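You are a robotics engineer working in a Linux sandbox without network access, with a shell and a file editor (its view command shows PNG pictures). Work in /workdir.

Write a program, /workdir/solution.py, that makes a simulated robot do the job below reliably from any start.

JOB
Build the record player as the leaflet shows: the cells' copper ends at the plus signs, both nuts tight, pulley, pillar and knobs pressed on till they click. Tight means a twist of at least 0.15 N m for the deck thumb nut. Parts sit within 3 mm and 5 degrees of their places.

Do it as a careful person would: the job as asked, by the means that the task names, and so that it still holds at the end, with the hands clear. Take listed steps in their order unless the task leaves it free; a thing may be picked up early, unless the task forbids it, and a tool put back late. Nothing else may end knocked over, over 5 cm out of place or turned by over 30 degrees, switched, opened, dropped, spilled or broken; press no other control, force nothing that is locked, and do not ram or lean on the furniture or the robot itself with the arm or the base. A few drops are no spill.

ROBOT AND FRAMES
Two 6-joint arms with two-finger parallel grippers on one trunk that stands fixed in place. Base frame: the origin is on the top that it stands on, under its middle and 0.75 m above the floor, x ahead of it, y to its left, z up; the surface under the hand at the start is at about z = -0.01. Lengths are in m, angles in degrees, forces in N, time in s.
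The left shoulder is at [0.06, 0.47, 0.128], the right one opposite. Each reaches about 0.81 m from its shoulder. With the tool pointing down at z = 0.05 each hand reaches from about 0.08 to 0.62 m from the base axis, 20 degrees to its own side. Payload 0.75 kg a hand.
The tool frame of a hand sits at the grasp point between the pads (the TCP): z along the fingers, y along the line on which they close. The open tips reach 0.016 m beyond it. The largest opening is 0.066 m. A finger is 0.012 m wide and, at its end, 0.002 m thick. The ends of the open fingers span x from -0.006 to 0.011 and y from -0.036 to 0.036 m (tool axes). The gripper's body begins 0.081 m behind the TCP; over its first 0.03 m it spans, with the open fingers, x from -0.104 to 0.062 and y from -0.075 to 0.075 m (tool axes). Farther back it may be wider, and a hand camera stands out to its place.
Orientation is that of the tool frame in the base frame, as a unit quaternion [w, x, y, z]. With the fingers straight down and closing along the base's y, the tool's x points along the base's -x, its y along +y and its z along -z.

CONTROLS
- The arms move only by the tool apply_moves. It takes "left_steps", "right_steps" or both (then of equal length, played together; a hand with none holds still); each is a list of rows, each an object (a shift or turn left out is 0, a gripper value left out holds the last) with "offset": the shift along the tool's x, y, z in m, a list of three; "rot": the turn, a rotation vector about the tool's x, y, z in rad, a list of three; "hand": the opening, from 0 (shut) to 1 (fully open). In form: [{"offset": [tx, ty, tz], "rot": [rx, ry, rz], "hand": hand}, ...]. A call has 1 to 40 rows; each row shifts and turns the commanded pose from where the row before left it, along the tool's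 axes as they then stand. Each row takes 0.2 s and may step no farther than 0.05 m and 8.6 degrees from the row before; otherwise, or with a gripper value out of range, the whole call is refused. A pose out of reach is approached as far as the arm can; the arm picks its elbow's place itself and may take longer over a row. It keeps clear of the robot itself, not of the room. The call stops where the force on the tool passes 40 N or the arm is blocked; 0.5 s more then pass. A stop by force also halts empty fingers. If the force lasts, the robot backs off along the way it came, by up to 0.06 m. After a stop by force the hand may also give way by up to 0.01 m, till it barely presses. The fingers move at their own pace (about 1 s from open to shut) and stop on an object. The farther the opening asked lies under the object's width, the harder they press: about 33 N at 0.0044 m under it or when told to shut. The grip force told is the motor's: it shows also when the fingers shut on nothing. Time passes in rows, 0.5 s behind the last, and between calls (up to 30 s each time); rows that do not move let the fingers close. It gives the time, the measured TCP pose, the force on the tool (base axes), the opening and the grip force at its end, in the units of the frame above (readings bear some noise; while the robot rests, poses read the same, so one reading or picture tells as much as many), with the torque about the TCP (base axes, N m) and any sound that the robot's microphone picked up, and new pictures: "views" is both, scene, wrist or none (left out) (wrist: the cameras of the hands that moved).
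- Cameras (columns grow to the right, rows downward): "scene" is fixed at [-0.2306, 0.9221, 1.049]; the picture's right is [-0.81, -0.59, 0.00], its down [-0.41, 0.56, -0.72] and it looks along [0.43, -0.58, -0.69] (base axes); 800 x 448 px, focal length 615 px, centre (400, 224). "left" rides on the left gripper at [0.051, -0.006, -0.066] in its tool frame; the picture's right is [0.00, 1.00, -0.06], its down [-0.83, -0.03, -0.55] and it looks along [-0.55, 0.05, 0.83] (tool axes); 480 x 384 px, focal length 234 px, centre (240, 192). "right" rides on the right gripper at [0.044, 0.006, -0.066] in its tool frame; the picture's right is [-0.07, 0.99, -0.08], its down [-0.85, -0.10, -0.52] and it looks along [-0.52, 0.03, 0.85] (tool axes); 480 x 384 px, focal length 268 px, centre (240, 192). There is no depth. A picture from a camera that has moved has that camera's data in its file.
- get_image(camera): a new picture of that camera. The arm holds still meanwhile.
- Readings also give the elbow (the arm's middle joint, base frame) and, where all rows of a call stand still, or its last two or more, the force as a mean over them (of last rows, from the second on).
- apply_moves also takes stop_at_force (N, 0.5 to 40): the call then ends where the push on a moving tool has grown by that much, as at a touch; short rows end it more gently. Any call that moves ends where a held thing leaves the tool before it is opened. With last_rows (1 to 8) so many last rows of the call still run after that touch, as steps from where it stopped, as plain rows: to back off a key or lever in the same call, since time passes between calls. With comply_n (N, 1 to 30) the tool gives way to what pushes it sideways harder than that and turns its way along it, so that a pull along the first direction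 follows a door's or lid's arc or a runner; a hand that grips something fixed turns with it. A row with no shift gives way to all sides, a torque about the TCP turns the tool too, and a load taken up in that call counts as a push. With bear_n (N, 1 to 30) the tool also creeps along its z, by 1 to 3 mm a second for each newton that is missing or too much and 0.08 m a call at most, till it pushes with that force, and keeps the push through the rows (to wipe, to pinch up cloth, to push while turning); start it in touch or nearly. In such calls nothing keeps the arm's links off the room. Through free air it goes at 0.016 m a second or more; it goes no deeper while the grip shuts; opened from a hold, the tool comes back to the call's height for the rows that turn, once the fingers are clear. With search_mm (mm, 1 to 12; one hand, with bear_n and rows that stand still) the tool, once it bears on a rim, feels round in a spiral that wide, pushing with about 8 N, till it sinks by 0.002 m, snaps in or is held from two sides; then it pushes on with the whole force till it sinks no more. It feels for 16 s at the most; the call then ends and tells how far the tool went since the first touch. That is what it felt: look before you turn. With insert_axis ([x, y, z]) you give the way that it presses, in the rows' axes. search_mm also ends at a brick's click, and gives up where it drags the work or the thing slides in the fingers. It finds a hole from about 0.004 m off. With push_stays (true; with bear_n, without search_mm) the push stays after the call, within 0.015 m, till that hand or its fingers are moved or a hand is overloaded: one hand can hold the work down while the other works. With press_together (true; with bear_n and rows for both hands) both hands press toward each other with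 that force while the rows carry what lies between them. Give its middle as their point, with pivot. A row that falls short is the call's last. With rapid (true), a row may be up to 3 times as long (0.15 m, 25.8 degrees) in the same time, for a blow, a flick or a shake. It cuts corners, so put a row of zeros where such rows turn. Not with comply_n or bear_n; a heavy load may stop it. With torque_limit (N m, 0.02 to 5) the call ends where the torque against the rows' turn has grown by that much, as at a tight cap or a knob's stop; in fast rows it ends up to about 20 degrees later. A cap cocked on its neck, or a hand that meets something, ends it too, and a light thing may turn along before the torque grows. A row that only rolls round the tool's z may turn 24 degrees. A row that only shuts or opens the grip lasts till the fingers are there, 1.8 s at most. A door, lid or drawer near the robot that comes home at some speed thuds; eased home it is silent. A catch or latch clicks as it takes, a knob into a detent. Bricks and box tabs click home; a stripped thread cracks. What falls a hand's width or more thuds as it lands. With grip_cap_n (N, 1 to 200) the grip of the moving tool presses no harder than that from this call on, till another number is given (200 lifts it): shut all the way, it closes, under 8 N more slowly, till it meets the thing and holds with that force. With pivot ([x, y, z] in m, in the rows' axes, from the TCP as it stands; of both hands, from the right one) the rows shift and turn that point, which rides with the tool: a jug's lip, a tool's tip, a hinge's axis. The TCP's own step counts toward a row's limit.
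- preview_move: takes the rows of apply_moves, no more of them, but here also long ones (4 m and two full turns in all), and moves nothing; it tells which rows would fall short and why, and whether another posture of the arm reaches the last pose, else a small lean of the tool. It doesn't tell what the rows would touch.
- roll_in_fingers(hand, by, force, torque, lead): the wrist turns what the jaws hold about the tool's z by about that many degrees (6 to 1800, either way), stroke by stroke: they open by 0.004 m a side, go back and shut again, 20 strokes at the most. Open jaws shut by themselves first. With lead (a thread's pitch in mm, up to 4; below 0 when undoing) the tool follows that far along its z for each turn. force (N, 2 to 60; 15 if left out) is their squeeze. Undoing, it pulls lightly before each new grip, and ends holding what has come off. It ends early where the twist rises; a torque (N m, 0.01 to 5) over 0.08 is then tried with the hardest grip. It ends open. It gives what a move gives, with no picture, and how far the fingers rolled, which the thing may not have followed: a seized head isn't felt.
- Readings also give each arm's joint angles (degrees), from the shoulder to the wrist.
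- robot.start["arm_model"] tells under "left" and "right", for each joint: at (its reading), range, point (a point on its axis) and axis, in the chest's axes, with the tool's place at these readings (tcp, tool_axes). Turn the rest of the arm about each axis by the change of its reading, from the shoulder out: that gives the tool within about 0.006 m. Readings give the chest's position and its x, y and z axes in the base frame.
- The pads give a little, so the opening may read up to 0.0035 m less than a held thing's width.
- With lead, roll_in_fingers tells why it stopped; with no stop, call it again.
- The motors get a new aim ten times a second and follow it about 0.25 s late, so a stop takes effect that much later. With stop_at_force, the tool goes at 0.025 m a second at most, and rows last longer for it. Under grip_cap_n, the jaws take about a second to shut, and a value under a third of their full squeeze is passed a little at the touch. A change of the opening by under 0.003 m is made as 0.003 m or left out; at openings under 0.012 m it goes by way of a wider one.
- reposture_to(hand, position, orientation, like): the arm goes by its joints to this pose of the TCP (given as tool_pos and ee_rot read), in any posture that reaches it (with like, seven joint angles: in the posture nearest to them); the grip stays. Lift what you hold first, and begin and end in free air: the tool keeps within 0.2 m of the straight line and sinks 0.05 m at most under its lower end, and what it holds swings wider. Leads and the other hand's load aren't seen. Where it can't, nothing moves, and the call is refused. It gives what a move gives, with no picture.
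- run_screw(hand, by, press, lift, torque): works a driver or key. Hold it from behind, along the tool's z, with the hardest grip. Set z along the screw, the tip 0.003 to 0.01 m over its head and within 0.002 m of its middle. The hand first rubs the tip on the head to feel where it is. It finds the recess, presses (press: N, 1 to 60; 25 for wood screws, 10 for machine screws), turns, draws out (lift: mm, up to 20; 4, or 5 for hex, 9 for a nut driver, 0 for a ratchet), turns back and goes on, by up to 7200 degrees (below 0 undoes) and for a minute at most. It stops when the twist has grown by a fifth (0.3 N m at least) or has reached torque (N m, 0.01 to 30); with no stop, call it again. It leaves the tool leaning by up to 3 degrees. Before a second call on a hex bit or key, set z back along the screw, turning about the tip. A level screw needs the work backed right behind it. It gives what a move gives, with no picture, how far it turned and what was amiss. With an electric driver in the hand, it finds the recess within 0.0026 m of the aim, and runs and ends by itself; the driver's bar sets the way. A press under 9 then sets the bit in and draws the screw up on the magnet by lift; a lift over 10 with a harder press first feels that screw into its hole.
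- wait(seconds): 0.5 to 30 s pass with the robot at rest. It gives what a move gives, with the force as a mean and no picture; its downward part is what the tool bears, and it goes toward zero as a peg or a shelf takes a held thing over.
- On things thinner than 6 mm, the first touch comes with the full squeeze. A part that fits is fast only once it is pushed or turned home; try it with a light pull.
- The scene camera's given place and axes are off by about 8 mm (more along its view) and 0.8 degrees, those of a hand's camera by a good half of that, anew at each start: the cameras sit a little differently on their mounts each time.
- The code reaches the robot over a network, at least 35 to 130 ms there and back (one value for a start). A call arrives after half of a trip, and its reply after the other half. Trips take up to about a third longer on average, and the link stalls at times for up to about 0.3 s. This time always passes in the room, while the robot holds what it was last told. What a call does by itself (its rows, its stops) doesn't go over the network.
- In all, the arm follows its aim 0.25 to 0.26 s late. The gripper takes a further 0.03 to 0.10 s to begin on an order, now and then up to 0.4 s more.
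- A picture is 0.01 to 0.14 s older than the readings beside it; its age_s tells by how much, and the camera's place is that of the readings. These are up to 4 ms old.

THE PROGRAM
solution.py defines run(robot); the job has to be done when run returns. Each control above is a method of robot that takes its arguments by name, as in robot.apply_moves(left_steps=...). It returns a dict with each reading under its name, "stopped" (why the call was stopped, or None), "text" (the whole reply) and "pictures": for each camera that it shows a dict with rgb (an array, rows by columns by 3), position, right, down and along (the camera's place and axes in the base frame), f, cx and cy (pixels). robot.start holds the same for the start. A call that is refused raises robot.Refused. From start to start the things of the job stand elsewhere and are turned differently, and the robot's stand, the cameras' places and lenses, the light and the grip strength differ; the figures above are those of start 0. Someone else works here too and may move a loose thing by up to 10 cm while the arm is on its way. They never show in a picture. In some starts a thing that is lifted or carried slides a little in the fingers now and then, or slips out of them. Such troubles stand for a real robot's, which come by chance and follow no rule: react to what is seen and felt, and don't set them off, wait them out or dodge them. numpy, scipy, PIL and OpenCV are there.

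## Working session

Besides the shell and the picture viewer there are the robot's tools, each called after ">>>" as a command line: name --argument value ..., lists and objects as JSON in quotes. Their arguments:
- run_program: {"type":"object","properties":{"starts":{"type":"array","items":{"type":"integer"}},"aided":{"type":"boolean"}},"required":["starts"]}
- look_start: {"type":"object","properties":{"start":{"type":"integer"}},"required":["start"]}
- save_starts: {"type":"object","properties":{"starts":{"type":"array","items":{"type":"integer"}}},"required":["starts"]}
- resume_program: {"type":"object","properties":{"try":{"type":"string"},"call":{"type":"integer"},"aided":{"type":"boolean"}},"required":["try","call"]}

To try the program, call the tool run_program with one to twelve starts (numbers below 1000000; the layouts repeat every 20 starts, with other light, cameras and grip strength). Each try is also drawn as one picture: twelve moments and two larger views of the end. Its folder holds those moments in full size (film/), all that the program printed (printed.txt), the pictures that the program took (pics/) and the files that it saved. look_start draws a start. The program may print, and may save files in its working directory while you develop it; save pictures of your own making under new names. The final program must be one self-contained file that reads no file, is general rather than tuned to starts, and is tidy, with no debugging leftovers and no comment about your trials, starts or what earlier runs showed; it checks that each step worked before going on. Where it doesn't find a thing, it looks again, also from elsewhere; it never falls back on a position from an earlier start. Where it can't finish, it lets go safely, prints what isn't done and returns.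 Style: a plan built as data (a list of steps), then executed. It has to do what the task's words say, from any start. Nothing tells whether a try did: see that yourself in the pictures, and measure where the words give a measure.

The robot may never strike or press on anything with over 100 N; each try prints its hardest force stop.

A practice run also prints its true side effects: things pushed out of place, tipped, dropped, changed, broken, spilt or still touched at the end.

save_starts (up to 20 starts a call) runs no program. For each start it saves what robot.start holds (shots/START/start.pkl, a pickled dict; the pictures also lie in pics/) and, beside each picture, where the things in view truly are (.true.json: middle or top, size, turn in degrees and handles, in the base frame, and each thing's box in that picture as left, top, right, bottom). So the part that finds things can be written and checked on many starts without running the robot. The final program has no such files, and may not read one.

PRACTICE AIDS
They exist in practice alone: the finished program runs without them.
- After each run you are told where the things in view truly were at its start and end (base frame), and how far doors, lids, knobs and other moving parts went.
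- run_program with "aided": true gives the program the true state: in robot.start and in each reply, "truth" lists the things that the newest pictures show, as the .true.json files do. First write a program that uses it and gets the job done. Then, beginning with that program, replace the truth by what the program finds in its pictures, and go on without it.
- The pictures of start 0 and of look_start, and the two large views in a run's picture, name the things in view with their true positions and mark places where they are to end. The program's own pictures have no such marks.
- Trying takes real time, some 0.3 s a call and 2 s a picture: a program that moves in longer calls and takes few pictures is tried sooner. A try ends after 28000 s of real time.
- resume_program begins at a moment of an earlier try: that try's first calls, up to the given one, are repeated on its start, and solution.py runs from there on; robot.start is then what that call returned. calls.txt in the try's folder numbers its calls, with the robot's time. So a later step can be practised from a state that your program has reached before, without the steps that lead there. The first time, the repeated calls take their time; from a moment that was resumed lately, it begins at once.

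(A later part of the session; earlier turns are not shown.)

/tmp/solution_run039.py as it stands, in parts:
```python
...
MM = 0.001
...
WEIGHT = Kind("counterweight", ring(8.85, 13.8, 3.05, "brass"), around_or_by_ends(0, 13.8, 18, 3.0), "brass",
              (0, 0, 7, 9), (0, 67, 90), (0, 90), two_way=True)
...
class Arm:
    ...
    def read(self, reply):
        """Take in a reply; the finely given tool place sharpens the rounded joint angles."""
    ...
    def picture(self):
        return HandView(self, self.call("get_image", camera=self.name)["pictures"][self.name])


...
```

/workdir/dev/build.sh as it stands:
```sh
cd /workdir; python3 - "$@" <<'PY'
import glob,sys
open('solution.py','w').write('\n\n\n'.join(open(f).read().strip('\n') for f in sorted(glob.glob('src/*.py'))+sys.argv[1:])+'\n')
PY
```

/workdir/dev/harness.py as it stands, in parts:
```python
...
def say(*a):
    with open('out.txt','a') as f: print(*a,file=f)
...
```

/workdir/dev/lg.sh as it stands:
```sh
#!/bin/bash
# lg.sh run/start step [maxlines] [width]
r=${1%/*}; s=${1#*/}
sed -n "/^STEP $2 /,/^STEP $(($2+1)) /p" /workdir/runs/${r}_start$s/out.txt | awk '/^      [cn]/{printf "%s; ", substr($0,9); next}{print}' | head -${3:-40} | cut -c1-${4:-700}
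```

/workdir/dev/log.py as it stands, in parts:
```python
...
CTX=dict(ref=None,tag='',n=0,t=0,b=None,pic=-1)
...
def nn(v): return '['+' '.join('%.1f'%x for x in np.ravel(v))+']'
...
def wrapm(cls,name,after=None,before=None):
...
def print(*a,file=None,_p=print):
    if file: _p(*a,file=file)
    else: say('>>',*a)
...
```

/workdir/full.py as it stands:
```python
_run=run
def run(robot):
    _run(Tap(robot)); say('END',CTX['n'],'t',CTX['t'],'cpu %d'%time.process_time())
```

View /workdir/tmp/a.png

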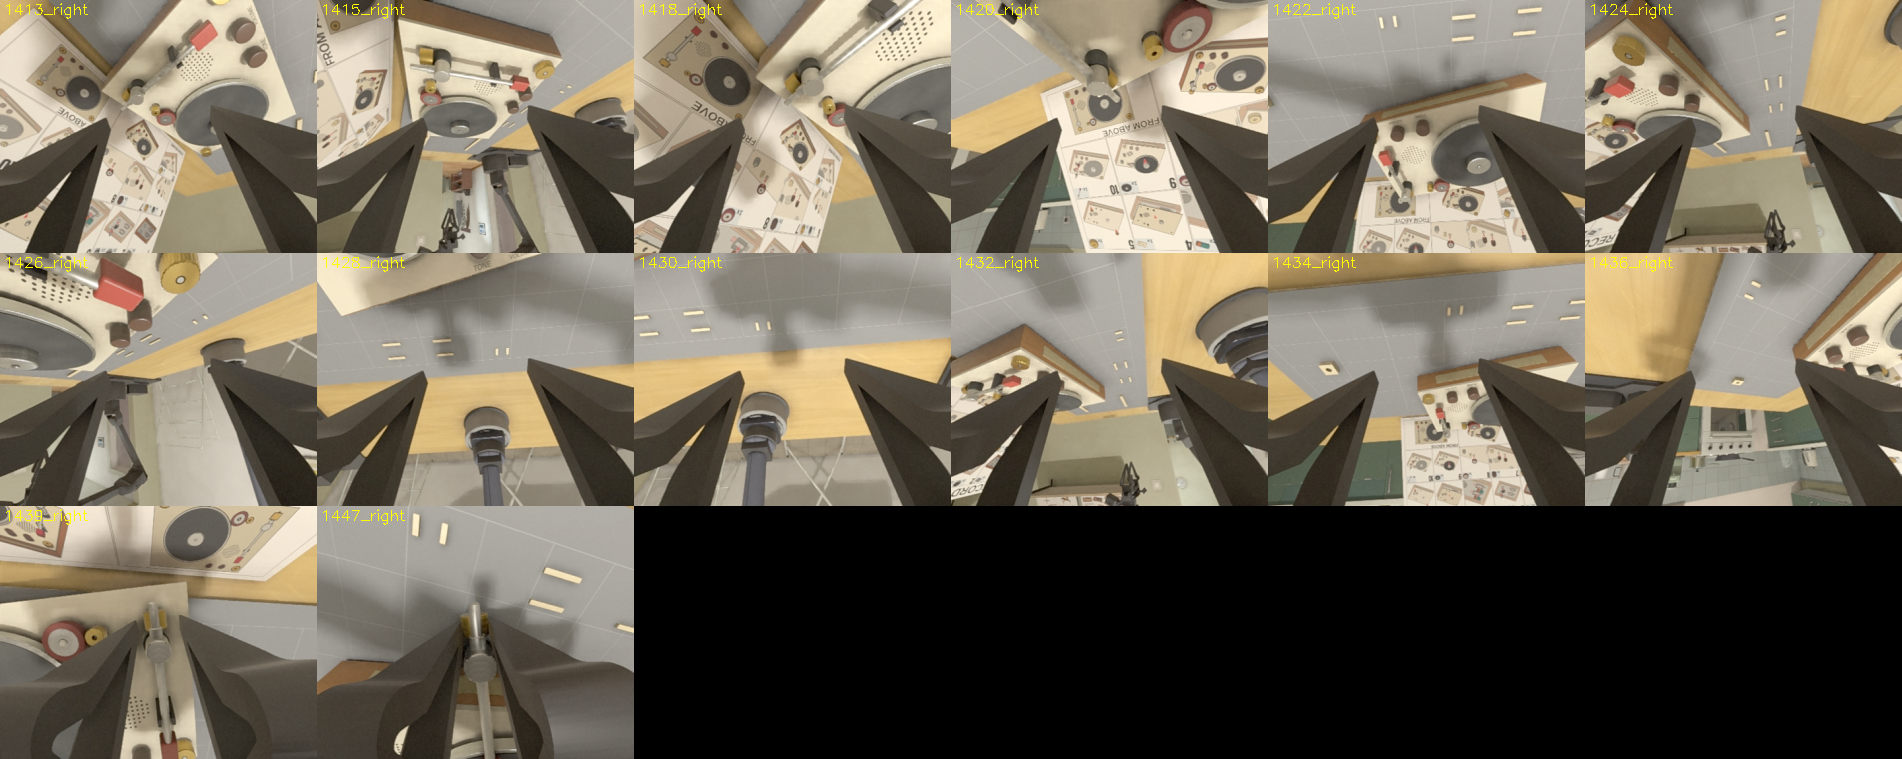

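```bash
cd /workdir && cat dev/harness.py && cat body.py | head -40 && cat > dev/extra.py <<'E'
wrapm(Builder,'run_up',lambda s,r,self,arm,*a:(arm.picture(),say('    after run_up pic',CTX['pic'],'w %.1f %.0fN'%(arm.opening/MM,arm.squeeze),'F',nn(arm.force))))
wrapm(Handler,'let_go',None,lambda self,arm,*a:arm.held.kind is WEIGHT and (arm.picture(),say('    before let_go pic',CTX['pic'],'w %.1f %.0fN'%(arm.opening/MM,arm.squeeze),'F',nn(arm.force))))
E
bash dev/build.sh dev/harness.py dev/log.py dev/extra.py full.py; python3 - <<'E'
import re,numpy as np,glob
rows=[]
for f in sorted(glob.glob('runs/03[4-8]_start*/out.txt')):
    t=open(f).read()
    if 'STEP 14' not in t: continue
    P=[]
    for l in t.split('STEP 14')[1].splitlines():
        m=re.match(r'\s+c \[(\S+) (\S+) (\S+)\]',l)
        if m: P.append(np.array(list(map(float,m.groups()))))
        elif 'IN pecks' in l:
            P=np.array(P); P[:,0]*=np.sign(P[0,0]); i=np.argmax(P[:4,0])
            print(f[5:17],' '.join('(%4.1f %4.1f %4.1f)'%tuple(p) for p in P[i:i+6]),l.split('at')[0].strip(),l.split()[-1]); break
        elif 'sight' in l: P=[]
E
```

```text
import pickle, time
np.set_printoptions(precision=2,suppress=True,linewidth=200)
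def say(*a):
    with open('out.txt','a') as f: print(*a,file=f)
def restore(arms,d):
    sc=Scene.__new__(Scene); s=d['unit']/MM; sc.unit=d['unit']; K={k.name:k for k in KINDS+(CASE,DECK)}
    sc.shapes={k:k.build(Shape(s,max(2.0,k.mark[3]/20))) for k in KINDS}
    sc.parts=[Thing(K[n],sc.shapes.get(K[n]) or K[n].build(Shape(s)),p) for n,p in d['parts']]; sc.case,sc.deck=sc.parts[:2]
    sc.board=Thing(BOARD,BOARD.build(Shape(s)),d['board']); sc.table=sc.board.pose[2,3]-12*sc.unit
    L=Shape(); L.solids=d['leaf'][0]; sc.fixtures=[sc.board,Thing(None,L,d['leaf'][1]),robot_body(arms)]
    sc.palette=Palette.__new__(Palette); sc.palette.odds=d['odds'].astype(np.float32); sc.palette.grey={}
    for a in arms: a.zero_error,a.stand_error,a.wrist_error,a.mount,sc.palette.grey[a]=d['arms'][a.name]
    sc.clutter=d.get('clutter'); sc.built=[sc.parts[i] for i in d.get('built',[0])]
    sc.outlooks={}
    for a in arms:
        o=a.opening; a.opening=FULL_OPENING; v=HandView(a,a.robot.start['pictures'][a.name]); a.opening=o; sc.outlooks[a]=v.seen_from(v.tool)
    return sc
_send=Arm.send
def send(self,aims,*a,**k):
    q0,a0=self.joints,self.aim
    try: _send(self,aims,*a,**k)
    finally:
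        with open('moves.pkl','ab') as f: pickle.dump((self.name,q0,a0,np.array(aims),self.joints,self.force,self.torque,self.opening,self.squeeze,k),f)
Arm.send=send
def keep(tag,view,**extra):
    with open('views.pkl','ab') as f: pickle.dump(dict(tag=tag,hand=view.arm.name,rgb=view.rgb,f=view.focal,pose=view.pose,tool=view.tool,free=view.free,opening=view.opening,**extra),f)
def dump(sc,arms):
    return dict(built=[sc.parts.index(p) for p in sc.built],arms={a.name:(a.zero_error,a.stand_error,a.wrist_error,a.mount,sc.palette.grey[a]) for a in arms},clutter=sc.clutter.astype(np.float32),unit=sc.unit,board=sc.board.pose,leaf=(sc.fixtures[1].shape.solids,sc.fixtures[1].pose),parts=[(p.kind.name,p.pose) for p in sc.parts],odds=sc.palette.odds.astype(np.float16))
def run(robot):
    b=Builder(robot); arm=b.arms[1]; b.park(b.arms[0])
    def mm(v): return ' '.join('%.1f'%x for x in np.ravel(v)/MM)
    for way,mouth in ((-EX,pose((.515,-.11,.11),leaning(0,14*DEG))),(-EZ,pose((.47,-.10,.12),leaning(.7,0)))):
        arm.go([arm.joints_for(shifted(mouth,-.008*way))],opening=.02,rest=2); arm.sure_of_aim=False; arm.confirm_aim()
        for back,rows in ((8,6),(5,3)):
          off=np.zeros(3)
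          for k in range(5):
            Q=lambda s:arm.joints_for(np.array([shifted(mouth,off+x*MM*way) for x in s]))
            sign=np.sign(np.diff(Q([0,1]),axis=0)[0]); A=lambda s,d=1:np.array([q+arm.lead(q,d*sign) for q in Q(s)])
            arm.send(A([-back/2,-back,-back],-1))
            arm.send(A(np.linspace(-back,0,rows+1)[1:])+np.outer(np.r_[np.zeros(rows-3),WIGGLE,-WIGGLE,0],np.eye(6)[5])); out=[mm((arm.tool-mouth)[:3,3])]; e=(arm.tool-mouth)[:3,3]
            for j in range(3):
                arm.nudge(A(2.5*j+np.array([1,2,2.5])),np.zeros(3)); out.append(mm((arm.tool-mouth)[:3,3]-2.5*MM*(j+1)*way))
            say(back,k,'; '.join(out)); off=off-e/(k+1)
    b.park(arm)
034_start62/ ( 6.1  1.6 -1.1) ( 4.8 -0.2 -1.1) ( 1.7  0.3  0.1) (-0.7  0.2 -0.9) (-2.2 -0.8  0.4) (-5.0 -0.8  0.4) IN pecks 1 14
034_start65/ ( 6.9  1.3  0.6) ( 5.0  0.2 -1.7) ( 1.6 -0.6 -0.8) (-0.8 -0.8 -1.7) (-0.8 -2.5 -1.0) (-1.0 -3.8 -0.1) IN pecks 2 16
034_start67/ ( 5.9  1.9  1.1) ( 5.5  0.5 -1.7) ( 1.7 -0.1 -0.9) ( 0.2 -0.8 -1.0) (-1.5 -1.7 -1.6) (-1.4 -2.3 -1.1) IN pecks 2 32
034_start68/ ( 6.5  1.7 -0.0) ( 4.4  1.4  0.8) ( 2.1  0.7  0.8) (-0.0  0.2  0.6) (-2.3 -0.6  0.9) (-5.3 -0.5  0.9) IN pecks 1 10
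034_start70/ ( 6.7  1.6  0.1) ( 5.0  0.1  1.0) ( 2.4 -0.4  0.1) ( 0.7 -0.0  0.2) (-1.9 -0.9  0.3) (-4.6 -0.9  0.3) IN pecks 1 18
034_start72/ ( 6.7 -0.4 -1.1) ( 4.2 -0.3  0.2) ( 2.0 -0.2  0.5) ( 0.3 -0.1  0.4) (-1.8 -1.0  0.3) (-5.0 -0.5  0.8) IN pecks 1 9
034_start73/ ( 5.8  2.3  0.2) ( 3.1  1.3 -1.3) ( 1.3  0.6 -0.4) (-0.8  0.5 -1.0) (-2.4 -0.5 -0.1) (-5.0 -1.1  0.4) IN pecks 1 14
034_start74/ ( 6.4 -1.9 -0.2) ( 3.9 -0.8 -0.7) ( 1.6 -0.6 -0.7) (-0.5  0.7  0.2) (-1.3 -0.1  0.4) (-5.0  1.3  0.8) IN pecks 1 6
035_start80/ ( 4.5  0.1 -1.8) ( 1.1  0.3 -2.2) (-1.9 -0.5 -2.2) (-3.9 -0.6 -2.3) (-6.5 -0.1 -1.7) (-9.4 -0.3 -1.7) IN pecks 1 36
035_start81/ ( 7.3 -0.2 -0.9) ( 5.7 -0.4 -0.8) ( 1.8 -0.8 -0.6) (-0.4 -0.4 -0.4) (-3.2 -0.4 -0.1) (-5.9  0.1  0.2) IN pecks 1 2
035_start82/ ( 6.7 -0.1  0.7) ( 4.3 -0.0 -1.4) ( 1.0  0.2 -0.5) (-1.4 -0.5 -0.5) (-4.0  0.3 -0.4) (-6.6 -0.1 -0.1) IN pecks 1 14
035_start83/ ( 6.5  0.1  1.2) ( 2.3 -1.7 -1.5) ( 1.6 -0.8 -1.7) (-0.2 -1.2 -0.9) (-2.1 -0.7 -0.8) (-6.4 -2.4 -0.4) IN pecks 1 50
035_start84/ ( 6.2  0.3  1.9) ( 4.8 -0.5 -0.9) ( 3.1 -0.3  0.4) ( 0.6 -0.3  0.4) (-1.1  0.4 -0.3) (-3.2  0.4  0.1) IN pecks 1 12
035_start85/ ( 6.0  1.8 -0.1) ( 4.1  0.4  0.6) ( 2.0 -0.0 -0.0) ( 0.7 -1.0  0.4) (-2.7 -0.4 -0.4) (-4.7 -1.1 -0.1) IN pecks 1 14
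035_start87/ ( 4.8  2.3 -1.1) ( 2.1 -0.3 -0.3) (-0.1 -0.8 -0.2) (-1.7 -0.8 -0.3) (-4.1 -1.7 -0.4) (-5.9 -2.1 -0.3) IN pecks 1 32
035_start88/ ( 6.0  0.6 -1.6) ( 3.3  1.1  0.2) ( 1.3  0.4  0.1) (-1.0  0.7 -0.0) (-3.7 -0.1 -0.1) (-5.7 -0.1 -0.2) IN pecks 1 9
035_start89/ ( 5.3 -1.0 -0.2) ( 4.2 -0.8 -0.5) ( 1.9 -1.1 -0.8) (-0.3  0.1 -0.6) (-2.9  0.9  0.0) (-5.5  1.8  0.1) IN pecks 1 3
036_start90/ ( 6.7  1.7  0.9) ( 4.8  0.5 -0.6) ( 1.3 -0.7 -0.5) (-0.9 -1.1 -0.9) (-2.5  0.0 -0.0) (-6.3 -1.1  0.1) IN pecks 1 19
036_start91/ ( 5.3  0.6 -0.7) ( 1.7 -0.3 -1.8) (-1.0 -0.2 -1.7) (-0.9 -1.0 -1.4) (-1.0 -2.4 -0.9) ( 0.4  0.9 -0.9) IN pecks 4 14
036_start92/ ( 5.6  0.1 -1.5) ( 3.6 -0.3  0.9) ( 2.6 -1.0 -0.3) (-0.4 -0.7 -0.6) (-0.7 -2.1  0.2) (-0.8 -2.8  0.6) IN pecks 2 9
036_start93/ ( 7.8  2.1 -0.1) ( 6.6  0.2 -0.1) ( 3.9 -0.5  0.3) ( 3.1  0.1  0.1) ( 1.3 -0.0  0.2) (-1.4 -0.8  0.6) IN pecks 1 9
036_start94/ ( 7.2 -1.9 -0.1) ( 3.6 -1.2  0.2) ( 0.9  0.5 -0.1) (-2.2  0.1  0.1) (-5.1  1.6 -0.2) (-7.1  1.8 -0.3) IN pecks 1 3
036_start95/ ( 7.6  0.0  1.8) ( 4.5 -0.3 -0.6) ( 2.7 -1.1 -0.3) ( 0.6 -1.4  0.2) (-1.1 -1.7 -0.3) (-1.3 -2.7  0.5) IN pecks 2 15
036_start96/ ( 5.3 -1.4 -0.5) ( 3.3 -1.8 -0.8) ( 1.5 -1.6 -0.7) (-0.4 -1.2 -0.3) (-3.2  0.2 -0.9) (-5.2  1.0 -0.6) IN pecks 1 5
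036_start98/ ( 6.8 -0.5 -0.6) ( 4.3 -0.4  0.2) ( 2.6  0.0 -0.1) ( 0.4 -0.7  0.7) ( 0.2 -1.0  0.8) ( 0.0 -1.0  0.7) IN pecks 3 1
036_start99/ ( 7.9  0.2  1.4) ( 7.1 -0.7  1.1) ( 4.4 -0.1  0.7) ( 2.5 -0.4  0.1) ( 1.1  0.0  0.1) (-2.1  0.6  0.1) IN pecks 1 14
037_start110 ( 6.9  0.9  1.5) ( 4.8 -0.9 -0.4) ( 1.4 -1.0 -1.4) (-1.1 -0.4 -1.8) (-1.6 -1.2 -1.1) (-1.7 -3.3  0.1) IN pecks 2 18
037_start111 ( 7.1 -1.3 -2.5) ( 4.4 -0.6  2.5) ( 2.1  0.0  1.3) ( 0.1 -0.7  1.2) (-3.4 -0.3  0.4) (-5.7  1.0  0.3) IN pecks 1 14
037_start112 ( 6.6  1.3 -0.5) ( 4.4  0.3  0.5) ( 1.9  0.1  1.2) (-0.4 -0.1  1.3) (-2.3 -0.7  0.7) (-6.3 -0.1  0.6) IN pecks 1 10
037_start113 ( 6.1  2.0  2.3) ( 2.6 -0.2 -1.1) ( 1.3  0.2 -1.1) (-1.6  0.6 -0.3) (-2.4 -0.6  0.2) (-5.7 -0.9  0.4) IN pecks 1 9
037_start114 ( 6.3 -0.2  0.5) ( 3.6 -1.0 -0.3) ( 1.0 -1.6 -1.0) (-0.3 -1.3 -1.4) (-0.3 -1.3 -1.3) (-0.6 -1.7 -0.9) IN pecks 2 6
037_start115 ( 6.2  1.7  1.0) ( 4.1 -0.1  0.7) ( 1.3 -0.1  0.5) ( 0.0 -1.2 -0.1) (-0.6 -2.0  0.9) (-0.8 -2.3  1.0) IN pecks 2 14
037_start116 ( 6.8 -3.4 -0.6) ( 4.7 -1.4  0.5) ( 1.2 -0.1  0.5) (-0.8 -0.5  0.4) (-1.1 -1.2  0.5) (-1.3 -1.7  0.6) IN pecks 2 6
037_start117 ( 6.2  1.7 -0.5) ( 4.6  0.6 -2.2) ( 3.2 -0.2 -2.0) ( 1.8 -0.9 -2.1) (-0.5 -0.3 -1.2) (-3.4 -1.1 -0.9) IN pecks 1 15
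037_start119 ( 7.7 -0.3  1.4) ( 6.7 -1.1 -0.3) ( 4.0  0.3 -0.1) ( 1.7 -0.1 -0.8) ( 0.0 -0.5 -0.3) (-2.8 -0.3  0.3) IN pecks 1 14
038_start100 ( 5.2 -1.6  0.7) ( 2.6  0.0 -1.3) (-0.7  1.8 -1.3) (-3.5  0.5 -0.6) (-5.6 -0.1 -1.0) (-8.9 -0.4 -1.1) IN pecks 1 35
038_start101 ( 6.5 -0.9 -1.2) ( 5.7 -1.4 -0.2) ( 3.0 -1.0 -0.3) ( 1.2 -0.5 -0.1) (-0.7 -0.3 -0.7) (-3.3 -0.0 -0.4) IN pecks 1 2
038_start102 ( 7.2  0.4  0.8) ( 5.0 -0.1  0.5) ( 0.6 -1.7 -0.3) (-0.7 -0.4 -1.2) (-2.1 -1.3 -0.6) (-2.2 -1.8 -0.3) IN pecks 2 14
038_start103 ( 5.9  1.3 -1.5) ( 3.0  3.0 -0.8) ( 1.1  1.5 -0.9) (-1.3  1.2  0.3) (-3.2  0.3 -0.1) (-5.1  0.1 -0.2) IN pecks 1 46
038_start104 ( 6.5  0.4  1.4) ( 4.5 -1.4 -1.3) ( 2.8 -1.3 -0.9) ( 1.4 -0.8 -0.3) (-0.5 -1.5 -0.9) (-1.8 -1.2 -0.6) IN pecks 3 11
038_start105 ( 7.8  1.1 -0.1) ( 6.7 -0.1  0.1) ( 4.1 -0.8  1.1) ( 2.3 -0.4  0.1) ( 0.3 -0.7  0.1) (-1.8 -0.7  0.6) IN pecks 1 16
038_start106 ( 7.4  0.9  0.9) ( 4.4  1.1 -0.8) ( 1.1  0.6 -0.8) (-1.0 -0.2 -1.0) (-1.2 -0.2 -0.7) (-3.1 -1.4 -0.4) NOT IN pecks 8 15
038_start107 ( 5.3  3.3 -1.4) ( 3.3  1.0  0.5) ( 2.2  0.6  0.7) ( 0.0  0.2  0.4) (-2.7  0.2  0.3) (-4.5 -1.6 -0.0) IN pecks 1 24
038_start109 ( 6.6 -2.0 -0.6) ( 4.0 -1.2  0.4) ( 2.0 -0.0 -0.2) (-0.3  0.1  0.6) (-2.8  1.2  0.8) (-5.0  1.6  0.4) IN pecks 1 1
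038_start138 ( 6.9 -1.0 -2.4) ( 4.9 -1.3  0.8) ( 3.0 -0.8  0.4) ( 0.2 -1.2  0.3) (-0.6 -0.8  0.4) (-3.4  1.1  0.8) IN pecks 1 6
```

>>> run_program --starts '[123,143]' --aided true

```text
start 123: the program ran to its end; ended at 1908 s after 1186 calls; force stops 1, the hardest at 40 N; side effects: none; picture: runs/040_start123/film.png
truly, at the start (base frame, m): record player case middle [0.391, 0.032, 0.037], turned -81.0 degrees; turntable motor middle [0.188, -0.149, 0.032], turned -92.0 degrees; small loudspeaker middle [0.095, -0.253, 0.008], turned -69.0 degrees; baby cell middle [0.101, 0.108, 0.007], turned -62.0 degrees; baby cell middle [0.206, 0.056, 0.019], turned 88.0 degrees; deck plate middle [0.35, 0.303, 0.03], turned -174.0 degrees; idler wheel middle [0.268, -0.205, 0.011], turned -92.0 degrees; turntable platter middle [0.388, -0.246, 0.018], turned 123.0 degrees; tone arm middle [0.248, 0.025, 0.015], turned 178.0 degrees; counterweight middle [0.137, 0.107, 0.002], turned -116.0 degrees; deck thumb nut middle [0.328, -0.37, 0.012], turned 92.0 degrees; deck thumb nut middle [0.448, -0.35, 0.012], turned -161.0 degrees; motor pulley middle [0.265, -0.143, 0.012], turned -92.0 degrees; tone arm pillar middle [0.265, -0.272, 0.029], turned 108.0 degrees; push-on control cap middle [0.197, -0.336, 0.014], turned -74.0 degrees; push-on control cap middle [0.279, -0.359, 0.014], turned -123.0 degrees
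truly, at the end (base frame, m): record player case middle [0.39, 0.032, 0.037], turned -81.0 degrees; deck plate middle [0.389, 0.033, 0.067], turned -81.0 degrees; idler wheel middle [0.457, 0.007, 0.065], turned 126.0 degrees; turntable platter middle [0.389, 0.067, 0.072], turned -9.0 degrees; tone arm middle [0.418, -0.067, 0.079], turned -82.0 degrees; counterweight middle [0.478, -0.058, 0.079], turned -82.0 degrees; deck thumb nut middle [0.33, -0.095, 0.061], turned 80.0 degrees; deck thumb nut middle [0.45, 0.159, 0.061], turned 46.0 degrees; motor pulley middle [0.461, -0.017, 0.066], turned 42.0 degrees; tone arm pillar middle [0.457, -0.061, 0.066], turned 96.0 degrees; push-on control cap middle [0.319, -0.012, 0.066], turned -16.0 degrees; push-on control cap middle [0.324, -0.05, 0.066], turned -135.0 degrees

start 143: the program ran to its end; ended at 1938 s after 1239 calls; force stops 0; side effects: none; picture: runs/040_start143/film.png
truly, at the start (base frame, m): record player case middle [0.391, 0.032, 0.037], turned -81.0 degrees; turntable motor middle [0.188, -0.149, 0.032], turned -92.0 degrees; small loudspeaker middle [0.095, -0.253, 0.008], turned -69.0 degrees; baby cell middle [0.101, 0.108, 0.007], turned -62.0 degrees; baby cell middle [0.206, 0.056, 0.019], turned 88.0 degrees; deck plate middle [0.35, 0.303, 0.03], turned -174.0 degrees; idler wheel middle [0.268, -0.205, 0.011], turned -92.0 degrees; turntable platter middle [0.388, -0.246, 0.018], turned 123.0 degrees; tone arm middle [0.248, 0.025, 0.015], turned 178.0 degrees; counterweight middle [0.137, 0.107, 0.002], turned -116.0 degrees; deck thumb nut middle [0.328, -0.37, 0.012], turned 92.0 degrees; deck thumb nut middle [0.448, -0.35, 0.012], turned -161.0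 degrees; motor pulley middle [0.265, -0.143, 0.012], turned -92.0 degrees; tone arm pillar middle [0.265, -0.272, 0.029], turned 108.0 degrees; push-on control cap middle [0.197, -0.336, 0.014], turned -74.0 degrees; push-on control cap middle [0.279, -0.359, 0.014], turned -123.0 degrees
truly, at the end (base frame, m): record player case middle [0.39, 0.033, 0.037], turned -81.0 degrees; turntable motor middle [0.462, -0.015, 0.041], turned -82.0 degrees; deck plate middle [0.391, 0.033, 0.067], turned -81.0 degrees; idler wheel middle [0.459, 0.007, 0.065], turned -23.0 degrees; turntable platter middle [0.39, 0.067, 0.072], turned 124.0 degrees; tone arm middle [0.421, -0.067, 0.079], turned -82.0 degrees; counterweight middle [0.481, -0.058, 0.079], turned -82.0 degrees; deck thumb nut middle [0.331, -0.095, 0.061], turned 151.0 degrees; deck thumb nut middle [0.449, 0.16, 0.061], turned -94.0 degrees; motor pulley middle [0.462, -0.015, 0.065], turned -112.0 degrees; tone arm pillar middle [0.459, -0.061, 0.066], turned 96.0 degrees; push-on control cap middle [0.321, -0.013, 0.066], turned 18.0 degrees; push-on control cap middle [0.327, -0.051, 0.066], turned -105.0 degrees
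```

```bash
cd /workdir && python3 dev/brief.py 040 2>&1 | fold -w 220; bash dev/lg.sh 040/123 14 40 300; bash dev/lg.sh 040/143 14 40 300; grep -n -B14 -A4 'stopped' runs/040_start123/out.txt | cut -c1-150 | head -50
```

```text
[123] 5:T.07,T.06,T.26,T.31 | 6:T.04,T.29,T.29 | 8:p4,noclick,the force on the tool passed its limit at 40 ,noclick,noclick | 14:coun 0.33 mv0 t0#174,put,pickr45 | 13:END 1186 t 1908.3 cpu 268
[143] 4:the held thing left the tool,!stopped in row 5 (left hand): the held thing left the tool; the comman,FAIL deck 0.21#76,seek True [6.5 16.0 -4.3]#80,pickl0 | 5:T.06,T.05,T.05,T.26,T.29 | 6:T.05,T.05,T.06,T.27,T.29
 | 14:put,pickr45 | 13:END 1239 t 1937.8 cpu 268
STEP 14 counterweight on the tone arm call 1114 t 1737.6 real 3487
  measure counterweight  0.33 moved [-0.1 0.4 0.4] tilt 0 pic 174
    follow [-0.4 -0.7 0.4] 0.19 pic 179
  picked left lean 0 off [0.4 0.0 -0.2] w 15.8/17.2 32N
  put down at [210.0 210.0 7.7] tilt 0
    grip moved [-0.1 0.1 -0.0] [0.1 -0.2 0.0] pic 180
[0.1 -1.0 -2.5] 0 3; [0.7 -1.3 -4.4] 0 4; [0.8 -1.4 -4.4] 0 12;     before let_go pic 181 w 15.8 32N F [-2.3 1.4 12.4]
[0.8 -1.4 -4.4] 0 3;   measure counterweight  0.60 moved [-0.6 -0.6 -0.7] tilt 0 pic 183
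    follow [0.6 1.0 0.5] 0.20 pic 184
  picked right lean 45 off [0.3 0.1 0.3] w 15.8/17.2 32N
    grip moved [-0.1 -0.2 -0.3] [-0.1 -0.8 0.1] pic 185
    sight deck 0.95 [0.7 -0.0 0.2]
    sight tone arm 0.47 [0.1 0.2 -0.0]
    grip moved [0.1 -0.0 -0.1] [-0.1 0.0 0.1] pic 186
    sight deck 0.94 [-0.1 -0.1 0.0]
    sight tone arm 0.59 [0.1 0.4 0.0]
[3.4 1.6 -1.3] 0 1; [3.6 2.2 -2.4] 0 2; [1.7 -0.8 -1.9] 0 -2; [-0.9 -0.5 -0.9] 0 -2; [-3.3 -0.6 -1.1] 0 -1; [-5.5 -1.5 -1.0] 0 -4; [-8.5 -1.6 -0.9] 0 -2; [-10.9 -1.9 -1.1] 0 -2;     after run_up pic 187 w 15.8 32N F [5.7 7.6 -1.7]
  IN pecks 1 at [-10.9 -1.9 -1.1] lean 47
[-13.1 -2.8 -1.6] 4 -0; [-15.4 -3.5 -1.2] 4 -1; [-17.5 -3.7 -1.2] 4 -1;     before let_go pic 188 w 15.8 32N F [4.9 3.8 -0.7]
[-17.4 -3.6 -1.2] 0 -2; STEP 13 tone arm on the pillar and in its rest call 1177 t 1879.6 real 3680
    sight deck 0.72 [-0.3 -0.1 -0.1]
  measure tone arm  0.56 moved [-0.9 0.2 -0.3] tilt 1 pic 190
  rise -0.1
  truth tone arm [106.9 12.7 75.4] tilt 0 yaw -82.0 case [0.39, 0.032] -81.0
    sight deck 0.77 [-0.1 0.1 0.1]
  measure counterweight  0.65 moved [-0.4 0.6 -0.3] tilt 91 pic 192
  rise 0.1
  truth counterweight [107.4 76.2 75.4] tilt 175 yaw -82.0 case [0.39, 0.032] -81.0
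>> Done: counterweight on the tone arm
END 1186 t 1908.3 cpu 268
STEP 14 counterweight on the tone arm call 1166 t 1768.0 real 3563
  measure counterweight  0.72 moved [-0.0 -0.1 1.3] tilt 0 pic 174
    follow [-0.6 0.6 0.1] 0.27 pic 179
  picked left lean 0 off [0.3 0.1 0.8] w 15.0/17.2 33N
  put down at [207.0 21.0 5.8] tilt 0
    grip moved [0.2 0.1 -0.0] [0.1 -0.2 -0.0] pic 180
[0.6 0.4 -3.5] 0 1; [0.9 -0.0 -3.5] 0 5; [0.9 -0.1 -3.5] +2 10;     before let_go pic 181 w 15.0 33N F [-0.7 0.2 10.1]
[0.8 -0.1 -3.5] 0 4;   measure counterweight  0.79 moved [-0.0 -0.7 -0.4] tilt 0 pic 183
    follow [-0.1 -0.3 0.0] 0.17 pic 184
  picked right lean 45 off [-1.0 -0.1 -0.4] w 15.4/17.2 33N
    grip moved [0.3 -0.2 0.2] [-0.1 -0.4 0.1] pic 185
    sight deck 0.88 [0.1 -0.1 0.0]
    sight tone arm 0.61 [0.2 0.2 -0.0]
    grip moved [0.0 -0.1 -0.1] [-0.0 -0.3 0.0] pic 186
    sight deck 0.99 [-0.0 0.0 -0.0]
    sight tone arm 0.59 [0.0 -0.1 -0.0]
[4.0 0.2 0.2] 0 1; [5.0 1.2 -0.2] 0 0; [0.8 0.9 -0.5] 0 -2; [-1.8 0.1 -0.5] 0 -1; [-4.0 -0.1 -0.2] 0 -2; [-5.5 -1.3 -0.3] 0 -2; [-7.4 -1.3 -0.4] 0 -3; [-11.4 -2.2 -0.2] 0 -2;     after run_up pic 187 w 15.4 33N F [7.2 8.5 -2.5]
  IN pecks 1 at [-11.4 -2.2 -0.2] lean 47
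[-14.2 -3.0 -0.6] 4 1; [-16.3 -3.3 -0.4] 4 -1; [-17.7 -3.2 -0.6] 4 -1;     before let_go pic 188 w 15.4 33N F [7.2 8.6 -1.4]
[-17.7 -3.1 -0.6] 0 -1; STEP 13 tone arm on the pillar and in its rest call 1230 t 1909.1 real 3763
    sight deck 0.75 [-0.0 0.2 -0.0]
  measure tone arm  0.60 moved [-0.3 0.7 0.1] tilt 1 pic 190
  rise 0.2
  truth tone arm [108.4 15.7 75.3] tilt 0 yaw -82.0 case [0.39, 0.033] -81.0
    sight deck 0.80 [0.0 0.1 -0.1]
  measure counterweight  0.72 moved [0.3 -0.1 -0.7] tilt 90 pic 192
  rise -0.0
  truth counterweight [108.9 79.1 75.3] tilt 122 yaw -82.0 case [0.39, 0.033] -81.0
>> Done: counterweight on the tone arm
END 1239 t 1937.8 cpu 268
593-  truth pulley [62.4 66.4 61.8] tilt 0 yaw 39.0 case [0.39, 0.033] -81.0
594-    follow [-0.1 -0.1 -0.0] 0.26 pic 133
595-      c [0.2 -0.5 0.0] 0 2
596-      c [-0.2 -0.5 -0.1] +2 1
597-      c [-0.6 -0.9 -0.3] +2 2
598-      c [-0.8 -1.1 -0.2] +2 4
599-      c [-0.7 -1.0 -0.4] +4 5
600-      c [-1.2 -1.6 -0.3] +5 7
601-      c [-1.1 -1.6 -0.6] +7 11
602-      c [-1.3 -1.7 -0.6] +7 12
603-      c [-1.5 -1.7 -0.8] +7 21
604-      c [-1.6 -1.7 -0.9] +7 25
605-      c [-1.7 -1.8 -0.8] +7 24
606-   TEXT stops so far: 1, the hardest at 40 N
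607:   TEXT stopped in row 3 (right hand): the force on the tool passed its limit at 40 N (the readings are from after the stop)
608-    sight deck 0.76 [-0.2 -0.1 -0.3]
609-  measure pulley  0.73 moved [-0.3 -0.3 0.4] tilt 0 pic 135
610-  rise 1.5
611-  truth pulley [62.3 65.4 61.8] tilt 0 yaw 39.0 case [0.39, 0.032] -81.0
```

```bash
cd /workdir && bash dev/lg.sh 040/123 8 70 420; bash dev/lg.sh 038/100 8 70 420
```

```text
STEP 8 pulley pressed on call 834 t 1295.6 real 2585
  measure pulley  0.74 moved [0.1 0.3 -0.1] tilt 0 pic 127
    follow [0.1 0.1 0.1] 0.25 pic 128
  picked right lean 14 off [0.2 0.0 -0.1] w 12.1/13.4 32N
    grip moved [-0.0 -0.1 -0.0] [-0.1 0.0 -0.0] pic 129
    sight deck 0.72 [0.2 0.1 0.6]
    grip moved [0.0 -0.1 0.0] [-0.1 -0.1 -0.0] pic 130
    sight deck 0.73 [-0.1 0.2 -0.3]
[0.2 0.5 3.8] 0 1; [0.6 0.1 0.9] 0 1; [1.3 1.1 -0.8] 0 8; [2.4 2.2 -0.9] 0 -1; [2.3 2.3 -0.9] +2 4; [2.5 2.5 -0.9] +2 5; [2.5 2.5 -1.0] +2 8; [0.4 -0.3 4.1] 0 0; [-1.6 0.7 0.7] 0 1; [-0.4 1.1 -0.8] 0 9; [-0.2 1.3 -0.7] 0 3; [0.1 1.5 -0.9] +3 2; [0.1 1.6 -1.0] +2 4; [0.4 1.6 -1.0] +3 8; [0.6 -0.4 5.6] 0 -3; [-0.7 -1.2 -0.8] 0 -1; [-0.1 0.2 3.8] 0 -4; [0.4 0.1 1.0] 0 3; [0.8 0.7 -0.9] 0 4; [0.9 0.7 -1.0] 0 -1; [1.0 0.8
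[-0.5 -1.0 -6.8] 0 2; [0.2 0.4 -7.3] 0 6; [-0.7 -0.8 -7.7] +6 5; [-0.6 -0.5 -7.8] +5 11; [-0.4 -0.5 -7.9] +7 15; [-0.6 -0.9 -8.2] +7 21; [-1.3 -1.8 -14.4] +7 22;   bore 30.0  went 9.6 left -1.8 F 22
[-1.6 -2.4 -14.0] 0 1;     sight deck 0.74 [-0.1 -0.2 0.1]
  measure pulley  0.71 moved [1.0 1.5 6.8] tilt 0 pic 132
  rise 0.8
  truth pulley [62.4 66.4 61.8] tilt 0 yaw 39.0 case [0.39, 0.033] -81.0
    follow [-0.1 -0.1 -0.0] 0.26 pic 133
[0.2 -0.5 0.0] 0 2; [-0.2 -0.5 -0.1] +2 1; [-0.6 -0.9 -0.3] +2 2; [-0.8 -1.1 -0.2] +2 4; [-0.7 -1.0 -0.4] +4 5; [-1.2 -1.6 -0.3] +5 7; [-1.1 -1.6 -0.6] +7 11; [-1.3 -1.7 -0.6] +7 12; [-1.5 -1.7 -0.8] +7 21; [-1.6 -1.7 -0.9] +7 25; [-1.7 -1.8 -0.8] +7 24;    TEXT stops so far: 1, the hardest at 40 N
   TEXT stopped in row 3 (right hand): the force on the tool passed its limit at 40 N (the readings are from after the stop)
    sight deck 0.76 [-0.2 -0.1 -0.3]
  measure pulley  0.73 moved [-0.3 -0.3 0.4] tilt 0 pic 135
  rise 1.5
  truth pulley [62.3 65.4 61.8] tilt 0 yaw 39.0 case [0.39, 0.032] -81.0
    follow [-0.2 -0.2 -0.0] 0.19 pic 136
[-0.6 -0.1 -0.6] 0 -0; [-0.9 -0.4 -0.7] +2 2; [-2.1 -1.9 -0.6] +2 -1; [-2.2 -2.2 -0.8] +2 2; [-1.9 -2.1 -1.1] +2 5; [-2.2 -2.9 -1.1] +5 4; [-2.6 -3.2 -1.5] +4 9; [-2.5 -3.1 -1.6] +7 16; [-2.8 -3.3 -1.7] +7 16; [-2.7 -3.1 -1.8] +7 26; [-2.9 -3.2 -1.8] +7 25; [-3.2 -3.4 -1.8] +7 26; [-3.5 -3.3 -1.8] +7 32;   bore 37.0  went 1.8 left 5.4 F 32
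    sight deck 0.75 [0.4 0.0 0.4]
  measure pulley  0.70 moved [0.3 -0.1 -0.5] tilt 0 pic 138
  rise 0.6
  truth pulley [62.3 65.4 61.8] tilt 0 yaw 43.0 case [0.39, 0.032] -81.0
    follow [-0.4 0.5 -0.1] 0.21 pic 139
[-0.2 -0.2 -0.2] 0 2; [-1.2 -1.4 -0.1] +2 0; [-1.4 -1.8 0.1] +2 -0; [-1.4 -1.7 0.2] +2 1; [-1.0 -1.7 -0.4] +2 8; [-2.1 -3.6 -0.5] +7 5; [-1.7 -2.9 -1.0] +5 13; [-2.1 -3.2 -1.1] +7 15; [-1.9 -3.1 -1.5] +7 23; [-2.1 -3.4 -1.6] +7 23; [-2.3 -3.4 -1.7] +7 27; [-2.4 -3.4 -1.8] +7 33;   bore 37.0  went 1.8 left 4.6 F 33
    sight deck 0.74 [-0.3 0.0 -0.1]
  measure pulley  0.72 moved [0.1 -0.5 0.6] tilt 0 pic 141
  rise 1.2
  truth pulley [62.3 65.4 61.8] tilt 0 yaw 42.0 case [0.39, 0.032] -81.0
>> Done: pulley pressed on
STEP 9 first knob pressed on call 959 t 1478.5 real 3035
STEP 8 pulley pressed on call 982 t 1594.4 real 3193
  measure pulley  0.74 moved [-0.0 0.0 0.5] tilt 0 pic 151
    follow [-0.0 -0.3 0.2] 0.21 pic 152
  picked left lean 21 off [0.0 0.0 0.4] w 11.6/13.6 32N
    grip moved [0.1 0.1 -0.2] [0.1 -0.1 -0.0] pic 153
    sight deck 0.69 [0.4 0.1 -0.2]
    grip moved [-0.0 0.0 0.0] [0.0 -0.1 -0.0] pic 154
    sight deck 0.63 [0.1 -0.0 0.3]
[-0.3 0.1 1.7] 0 -2; [-0.9 1.0 -4.1] 0 2; [-0.6 1.0 -4.6] 0 2;   IN pecks 1 at [-0.6 1.0 -4.6] lean 21
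[-0.3 1.3 -6.8] 0 4; [-0.3 1.2 -6.7] 0 2; [-1.2 1.8 -6.4] +2 1; [-1.0 1.6 -6.6] +2 2; [-1.7 2.6 -6.5] +2 2; [-1.5 2.4 -6.7] +2 5; [-2.2 3.3 -6.5] +5 4; [-2.1 3.1 -6.7] +4 11; [-2.2 3.2 -6.9] +7 16; [-3.7 4.0 -10.0] +7 15; [-4.2 4.5 -10.0] 30 17; [-4.4 4.5 -10.2] +7 20; [-4.9 4.2 -10.4] +7 23; [-5.1 4.4 -10.8] +6 23;   bore 30.0  went 6.2 left 1.9 F 23
[-4.7 4.1 -10.2] 0 0;     sight deck 0.75 [-0.4 0.1 -0.0]
  measure pulley  0.65 moved [4.4 -4.0 3.2] tilt 0 pic 156
  rise 1.1
    follow [-0.6 -0.1 -0.1] 0.25 pic 157
[-0.4 0.0 0.4] 0 -2; [-1.5 0.4 -0.3] +2 -1; [-3.2 1.8 -1.3] +2 -2; [-3.1 1.8 -1.4] 2 1; [-4.4 2.8 -1.5] +2 0; [-4.1 2.9 -1.5] +2 2; [-4.4 2.6 -1.9] +2 5; [-4.7 4.0 -2.0] +5 6; [-5.2 4.5 -2.1] +6 12; [-5.3 4.6 -2.0] +7 14; [-5.6 4.6 -2.3] +7 18; [-8.3 7.4 -4.9] +7 21; [-14.4 14.7 -18.4] 39 18;   bore 37.0  went 18.4 left -11.0 F 18
    sight deck 0.75 [0.4 0.3 -0.1]
  measure pulley  0.58 moved [1.0 0.3 0.5] tilt 0 pic 159
  rise 1.7
    follow [-0.6 -0.6 -0.1] 0.27 pic 160
[0.1 -1.0 0.7] 0 0; [-0.0 -0.7 -0.5] +2 1; [0.5 -1.1 -0.8] 0 3; [0.6 -1.2 -0.9] +3 6; [0.2 -0.9 -1.2] +6 9; [-0.2 -0.6 -1.9] +7 14; [-0.5 -0.3 -2.3] +7 18; [-0.8 -0.3 -2.3] +7 24; [-0.9 -0.4 -2.6] +7 26; [-1.0 -0.2 -2.8] +7 32;    TEXT heard: snap
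[-1.5 0.4 -3.0] +4 33;   bore 37.0 click went 3.0 left 4.0 F 33
>> Done: pulley pressed on
STEP 9 first knob pressed on call 1072 t 1734.7 real 3518
```

```bash
cd /workdir && cat > dev/clicks.py <<'E'
import re,glob,sys
for f in sorted(sum((glob.glob(f'/workdir/runs/{r}_start*/out.txt') for r in sys.argv[1:]),[])):
    st=None;out={};push=0;last=None;prevF=0
    for l in open(f):
        if l.startswith('STEP'): st=int(l.split()[1])
        if st not in (7,8,9,10): continue
        m=re.match(r'\s+c \[(\S+) (\S+) (\S+)\] (\+?)(\S+) (\S+)',l)
        if m:
            push=push+float(m[5]) if m[4] else float(m[5]); last=(float(m[1])**2+float(m[2])**2)**.5
        elif 'picked' in l: out.setdefault(st,[]).append(l.split()[1][0])
        elif 'bore' in l: out.setdefault(st,[]).append(('C' if 'click' in l else 'n')+('p' if '30.0' in l else 't')+l.split()[-1]+'/%d'%push+('~%d'%last if last>2.5 else ''))
        elif 'passed its limit' in l and 'TEXT' in l: out.setdefault(st,[]).append('STOP/%d'%push)
        elif 'truth pulley' in l: out[st].append('z'+l.split(']')[0].split()[-1])
    print(f[14:26].replace('_start','/'),' | '.join(' '.join(v) for v in out.values()))
E
python3 dev/clicks.py 033 034 035 036 037 038 040
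```

```text
033/61/ r Cp22/21 | r np18/25 z63.0 Ct20/29 | r Cp16/14 | r Cp23/27
033/63/ r Cp19/19 | r Cp16/17 | r Cp22/27 | r Cp20/21
033/64/ r Cp16/18 | r Cp16/17 | r Cp18/23 | r Cp23/25
033/69/ r Cp15/13 | r Cp19/20 | r Cp14/17 | r Cp16/14
033/71/ r Cp24/25 | r Cp19/23 | r Cp15/13 | r Cp14/14
033/75/ r Cp18/23 | r Cp15/21 | r r Cp16/14 | r Cp22/26
033/76/ r r Cp24/25 | r Cp13/14 | r r Cp13/16 | r Cp15/13
033/77/ r Cp10/13 | r Cp17/19 | r np19/35 Ct22/25 | r Cp20/20
033/78/ r Cp24/43 | r Cp16/20~3 | r r Cp14/18 | r l Cp14/11
033/79/ r r Cp26/28 | r np15/30~11 r Cp18/23~3 | r Cp21/29 | r Cp14/14
034/60/ 
034/62/ r Cp26/30 | r Cp16/20 | r Cp18/25 | r Cp17/14
034/65/ r Cp18/19 | r Cp18/32 | r Cp20/21 | r Cp13/7
034/66/ 
034/67/ r Cp18/24 | r Cp16/18 | r np22/27 | r Cp20/25
034/68/ r Cp22/21 | r np19/35~4 z62.0 Ct25/41 | r Cp27/28 | r Cp21/21
034/70/ r Cp16/14 | r Cp26/36 | r l Cp19/20 | r Cp18/19
034/72/ r Cp18/24 | r np13/21 z62.7 Ct16/20 | r Cp15/17 | r Cp13/13
034/73/ r Cp17/20 | r Cp19/23 | r Cp14/14 | r Cp20/20
034/74/ r Cp19/28 | r Cp20/28 | r Cp18/19 | r Cp18/21
035/80/ r np32/38 Ct18/21 | l np25/46 z62.9 Ct24/29 | r Cp19/19 | r Cp20/19
035/81/ r Cp22/27 | r np28/47 z63.0 Ct18/23 | r Cp21/20 | r Cp20/19
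035/82/ r Cp20/22 | r Cp17/26 | r Cp19/25 | r Cp14/12
035/83/ r Cp16/13 | r Cp11/14 | r Cp18/20 | r Cp21/25
035/84/ r Cp18/21 | r Cp22/32 | r Cp16/14 | r Cp23/38
035/85/ r Cp9/6 | r Cp19/28 | r Cp15/17 | r Cp19/26
035/87/ r Cp16/17 | r Cp19/24 | r Cp17/18 | r np18/18 Ct26/28
035/88/ r Cp19/16 | r Cp22/21 | r Cp12/7 | r Cp22/27
035/89/ r Cp18/31 | r Cp18/20 | r Cp20/21 | r Cp16/19
036/90/ r Cp16/19 | r Cp15/18 | r Cp21/25 | r Cp21/25
036/91/ r Cp22/28 | r r Cp17/22~2 | r Cp20/36 | r Cp14/14
036/92/ r Cp19/21 | r r Cp14/16~3 | r Cp19/21 | r Cp24/25
036/93/ r Cp24/28 | r np24/33~5 z62.1 Ct30/34 | r Cp16/17 | r Cp14/14
036/94/ r Cp21/39 | r Cp17/20 | r Cp25/29 | r Cp13/13
036/95/ r Cp18/19 | r Cp13/14 | r Cp19/20 | r Cp16/12
036/96/ r r Cp21/20 | r np18/38 z62.3 Ct24/28 | r r Cp20/20 | r Cp15/14
036/97/ r Cp18/21 | r Cp20/22 | r Cp14/14 | r Cp15/12
036/98/ r Cp19/26 | r Cp14/19 | r l Cp17/21 | r l Cp19/24
036/99/ r l Cp18/22 | r Cp17/23~2 | r Cp20/28 | r Cp15/18
037/110 r Cp12/14 | r Cp21/26 | r l Cp14/12 | r Cp16/30
037/111 r Cp18/23 | r Cp14/14 | r Cp18/18 | r Cp22/26
037/112 r Cp14/14 | r Cp16/34~3 | r Cp11/14 | r Cp16/14
037/113 r Cp13/17 | r Cp18/38 | r Cp16/13 | r Cp22/27
037/114 r Cp22/26 | r Cp14/21 | r Cp14/14 | r Cp14/13
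037/115 r Cp18/19 | r Cp17/18 | r Cp21/25 | r Cp26/28
037/116 r r Cp23/25 | r np17/24 Ct21/41 | r r Cp8/6 | r Cp21/28
037/117 r Cp17/20 | r np16/36~4 Ct31/45 | r Cp17/25 | r Cp16/14
037/118 
037/119 r r Cp13/12 | r Cp16/17 | r Cp26/28 | r Cp20/27
038/100 r l Cp17/26 | l np23/50~6 nt18/39~20 Ct33/48 | r Cp21/28 | r Cp13/13
038/101 r Cp18/18 | r Cp13/13 | r np20/28 | r Cp19/19
038/102 r Cp13/13 | r Cp16/29 | r Cp16/14 | r Cp20/26
038/103 r Cp25/28 | r Cp14/17 | r Cp20/28 | r Cp20/27
038/104 r Cp28/32 | r Cp20/26 | r Cp13/14 | r Cp23/27
038/105 r Cp18/38 | r Cp19/41~2 | r Cp20/28 | r Cp18/19
038/106 r Cp22/27 | r Cp16/28~2 | r Cp18/20 | r Cp10/7
038/107 r Cp20/26 | r Cp14/16 | r Cp18/17 | r Cp16/17
038/109 r Cp13/14 | r Cp18/27 | r Cp18/21 | r Cp17/18
038/138 r Cp13/18 | r Cp17/25 | r l Cp18/20 | r l Cp11/13
040/123 r Cp22/21 | r np22/32 z61.8 STOP/50 z61.8 nt32/59~4 z61.8 nt33/55~4 z61.8 | r Cp19/28 | r Cp17/18
040/143 r Cp18/21 | r Cp21/25 | r Cp19/26 | r Cp25/26
```

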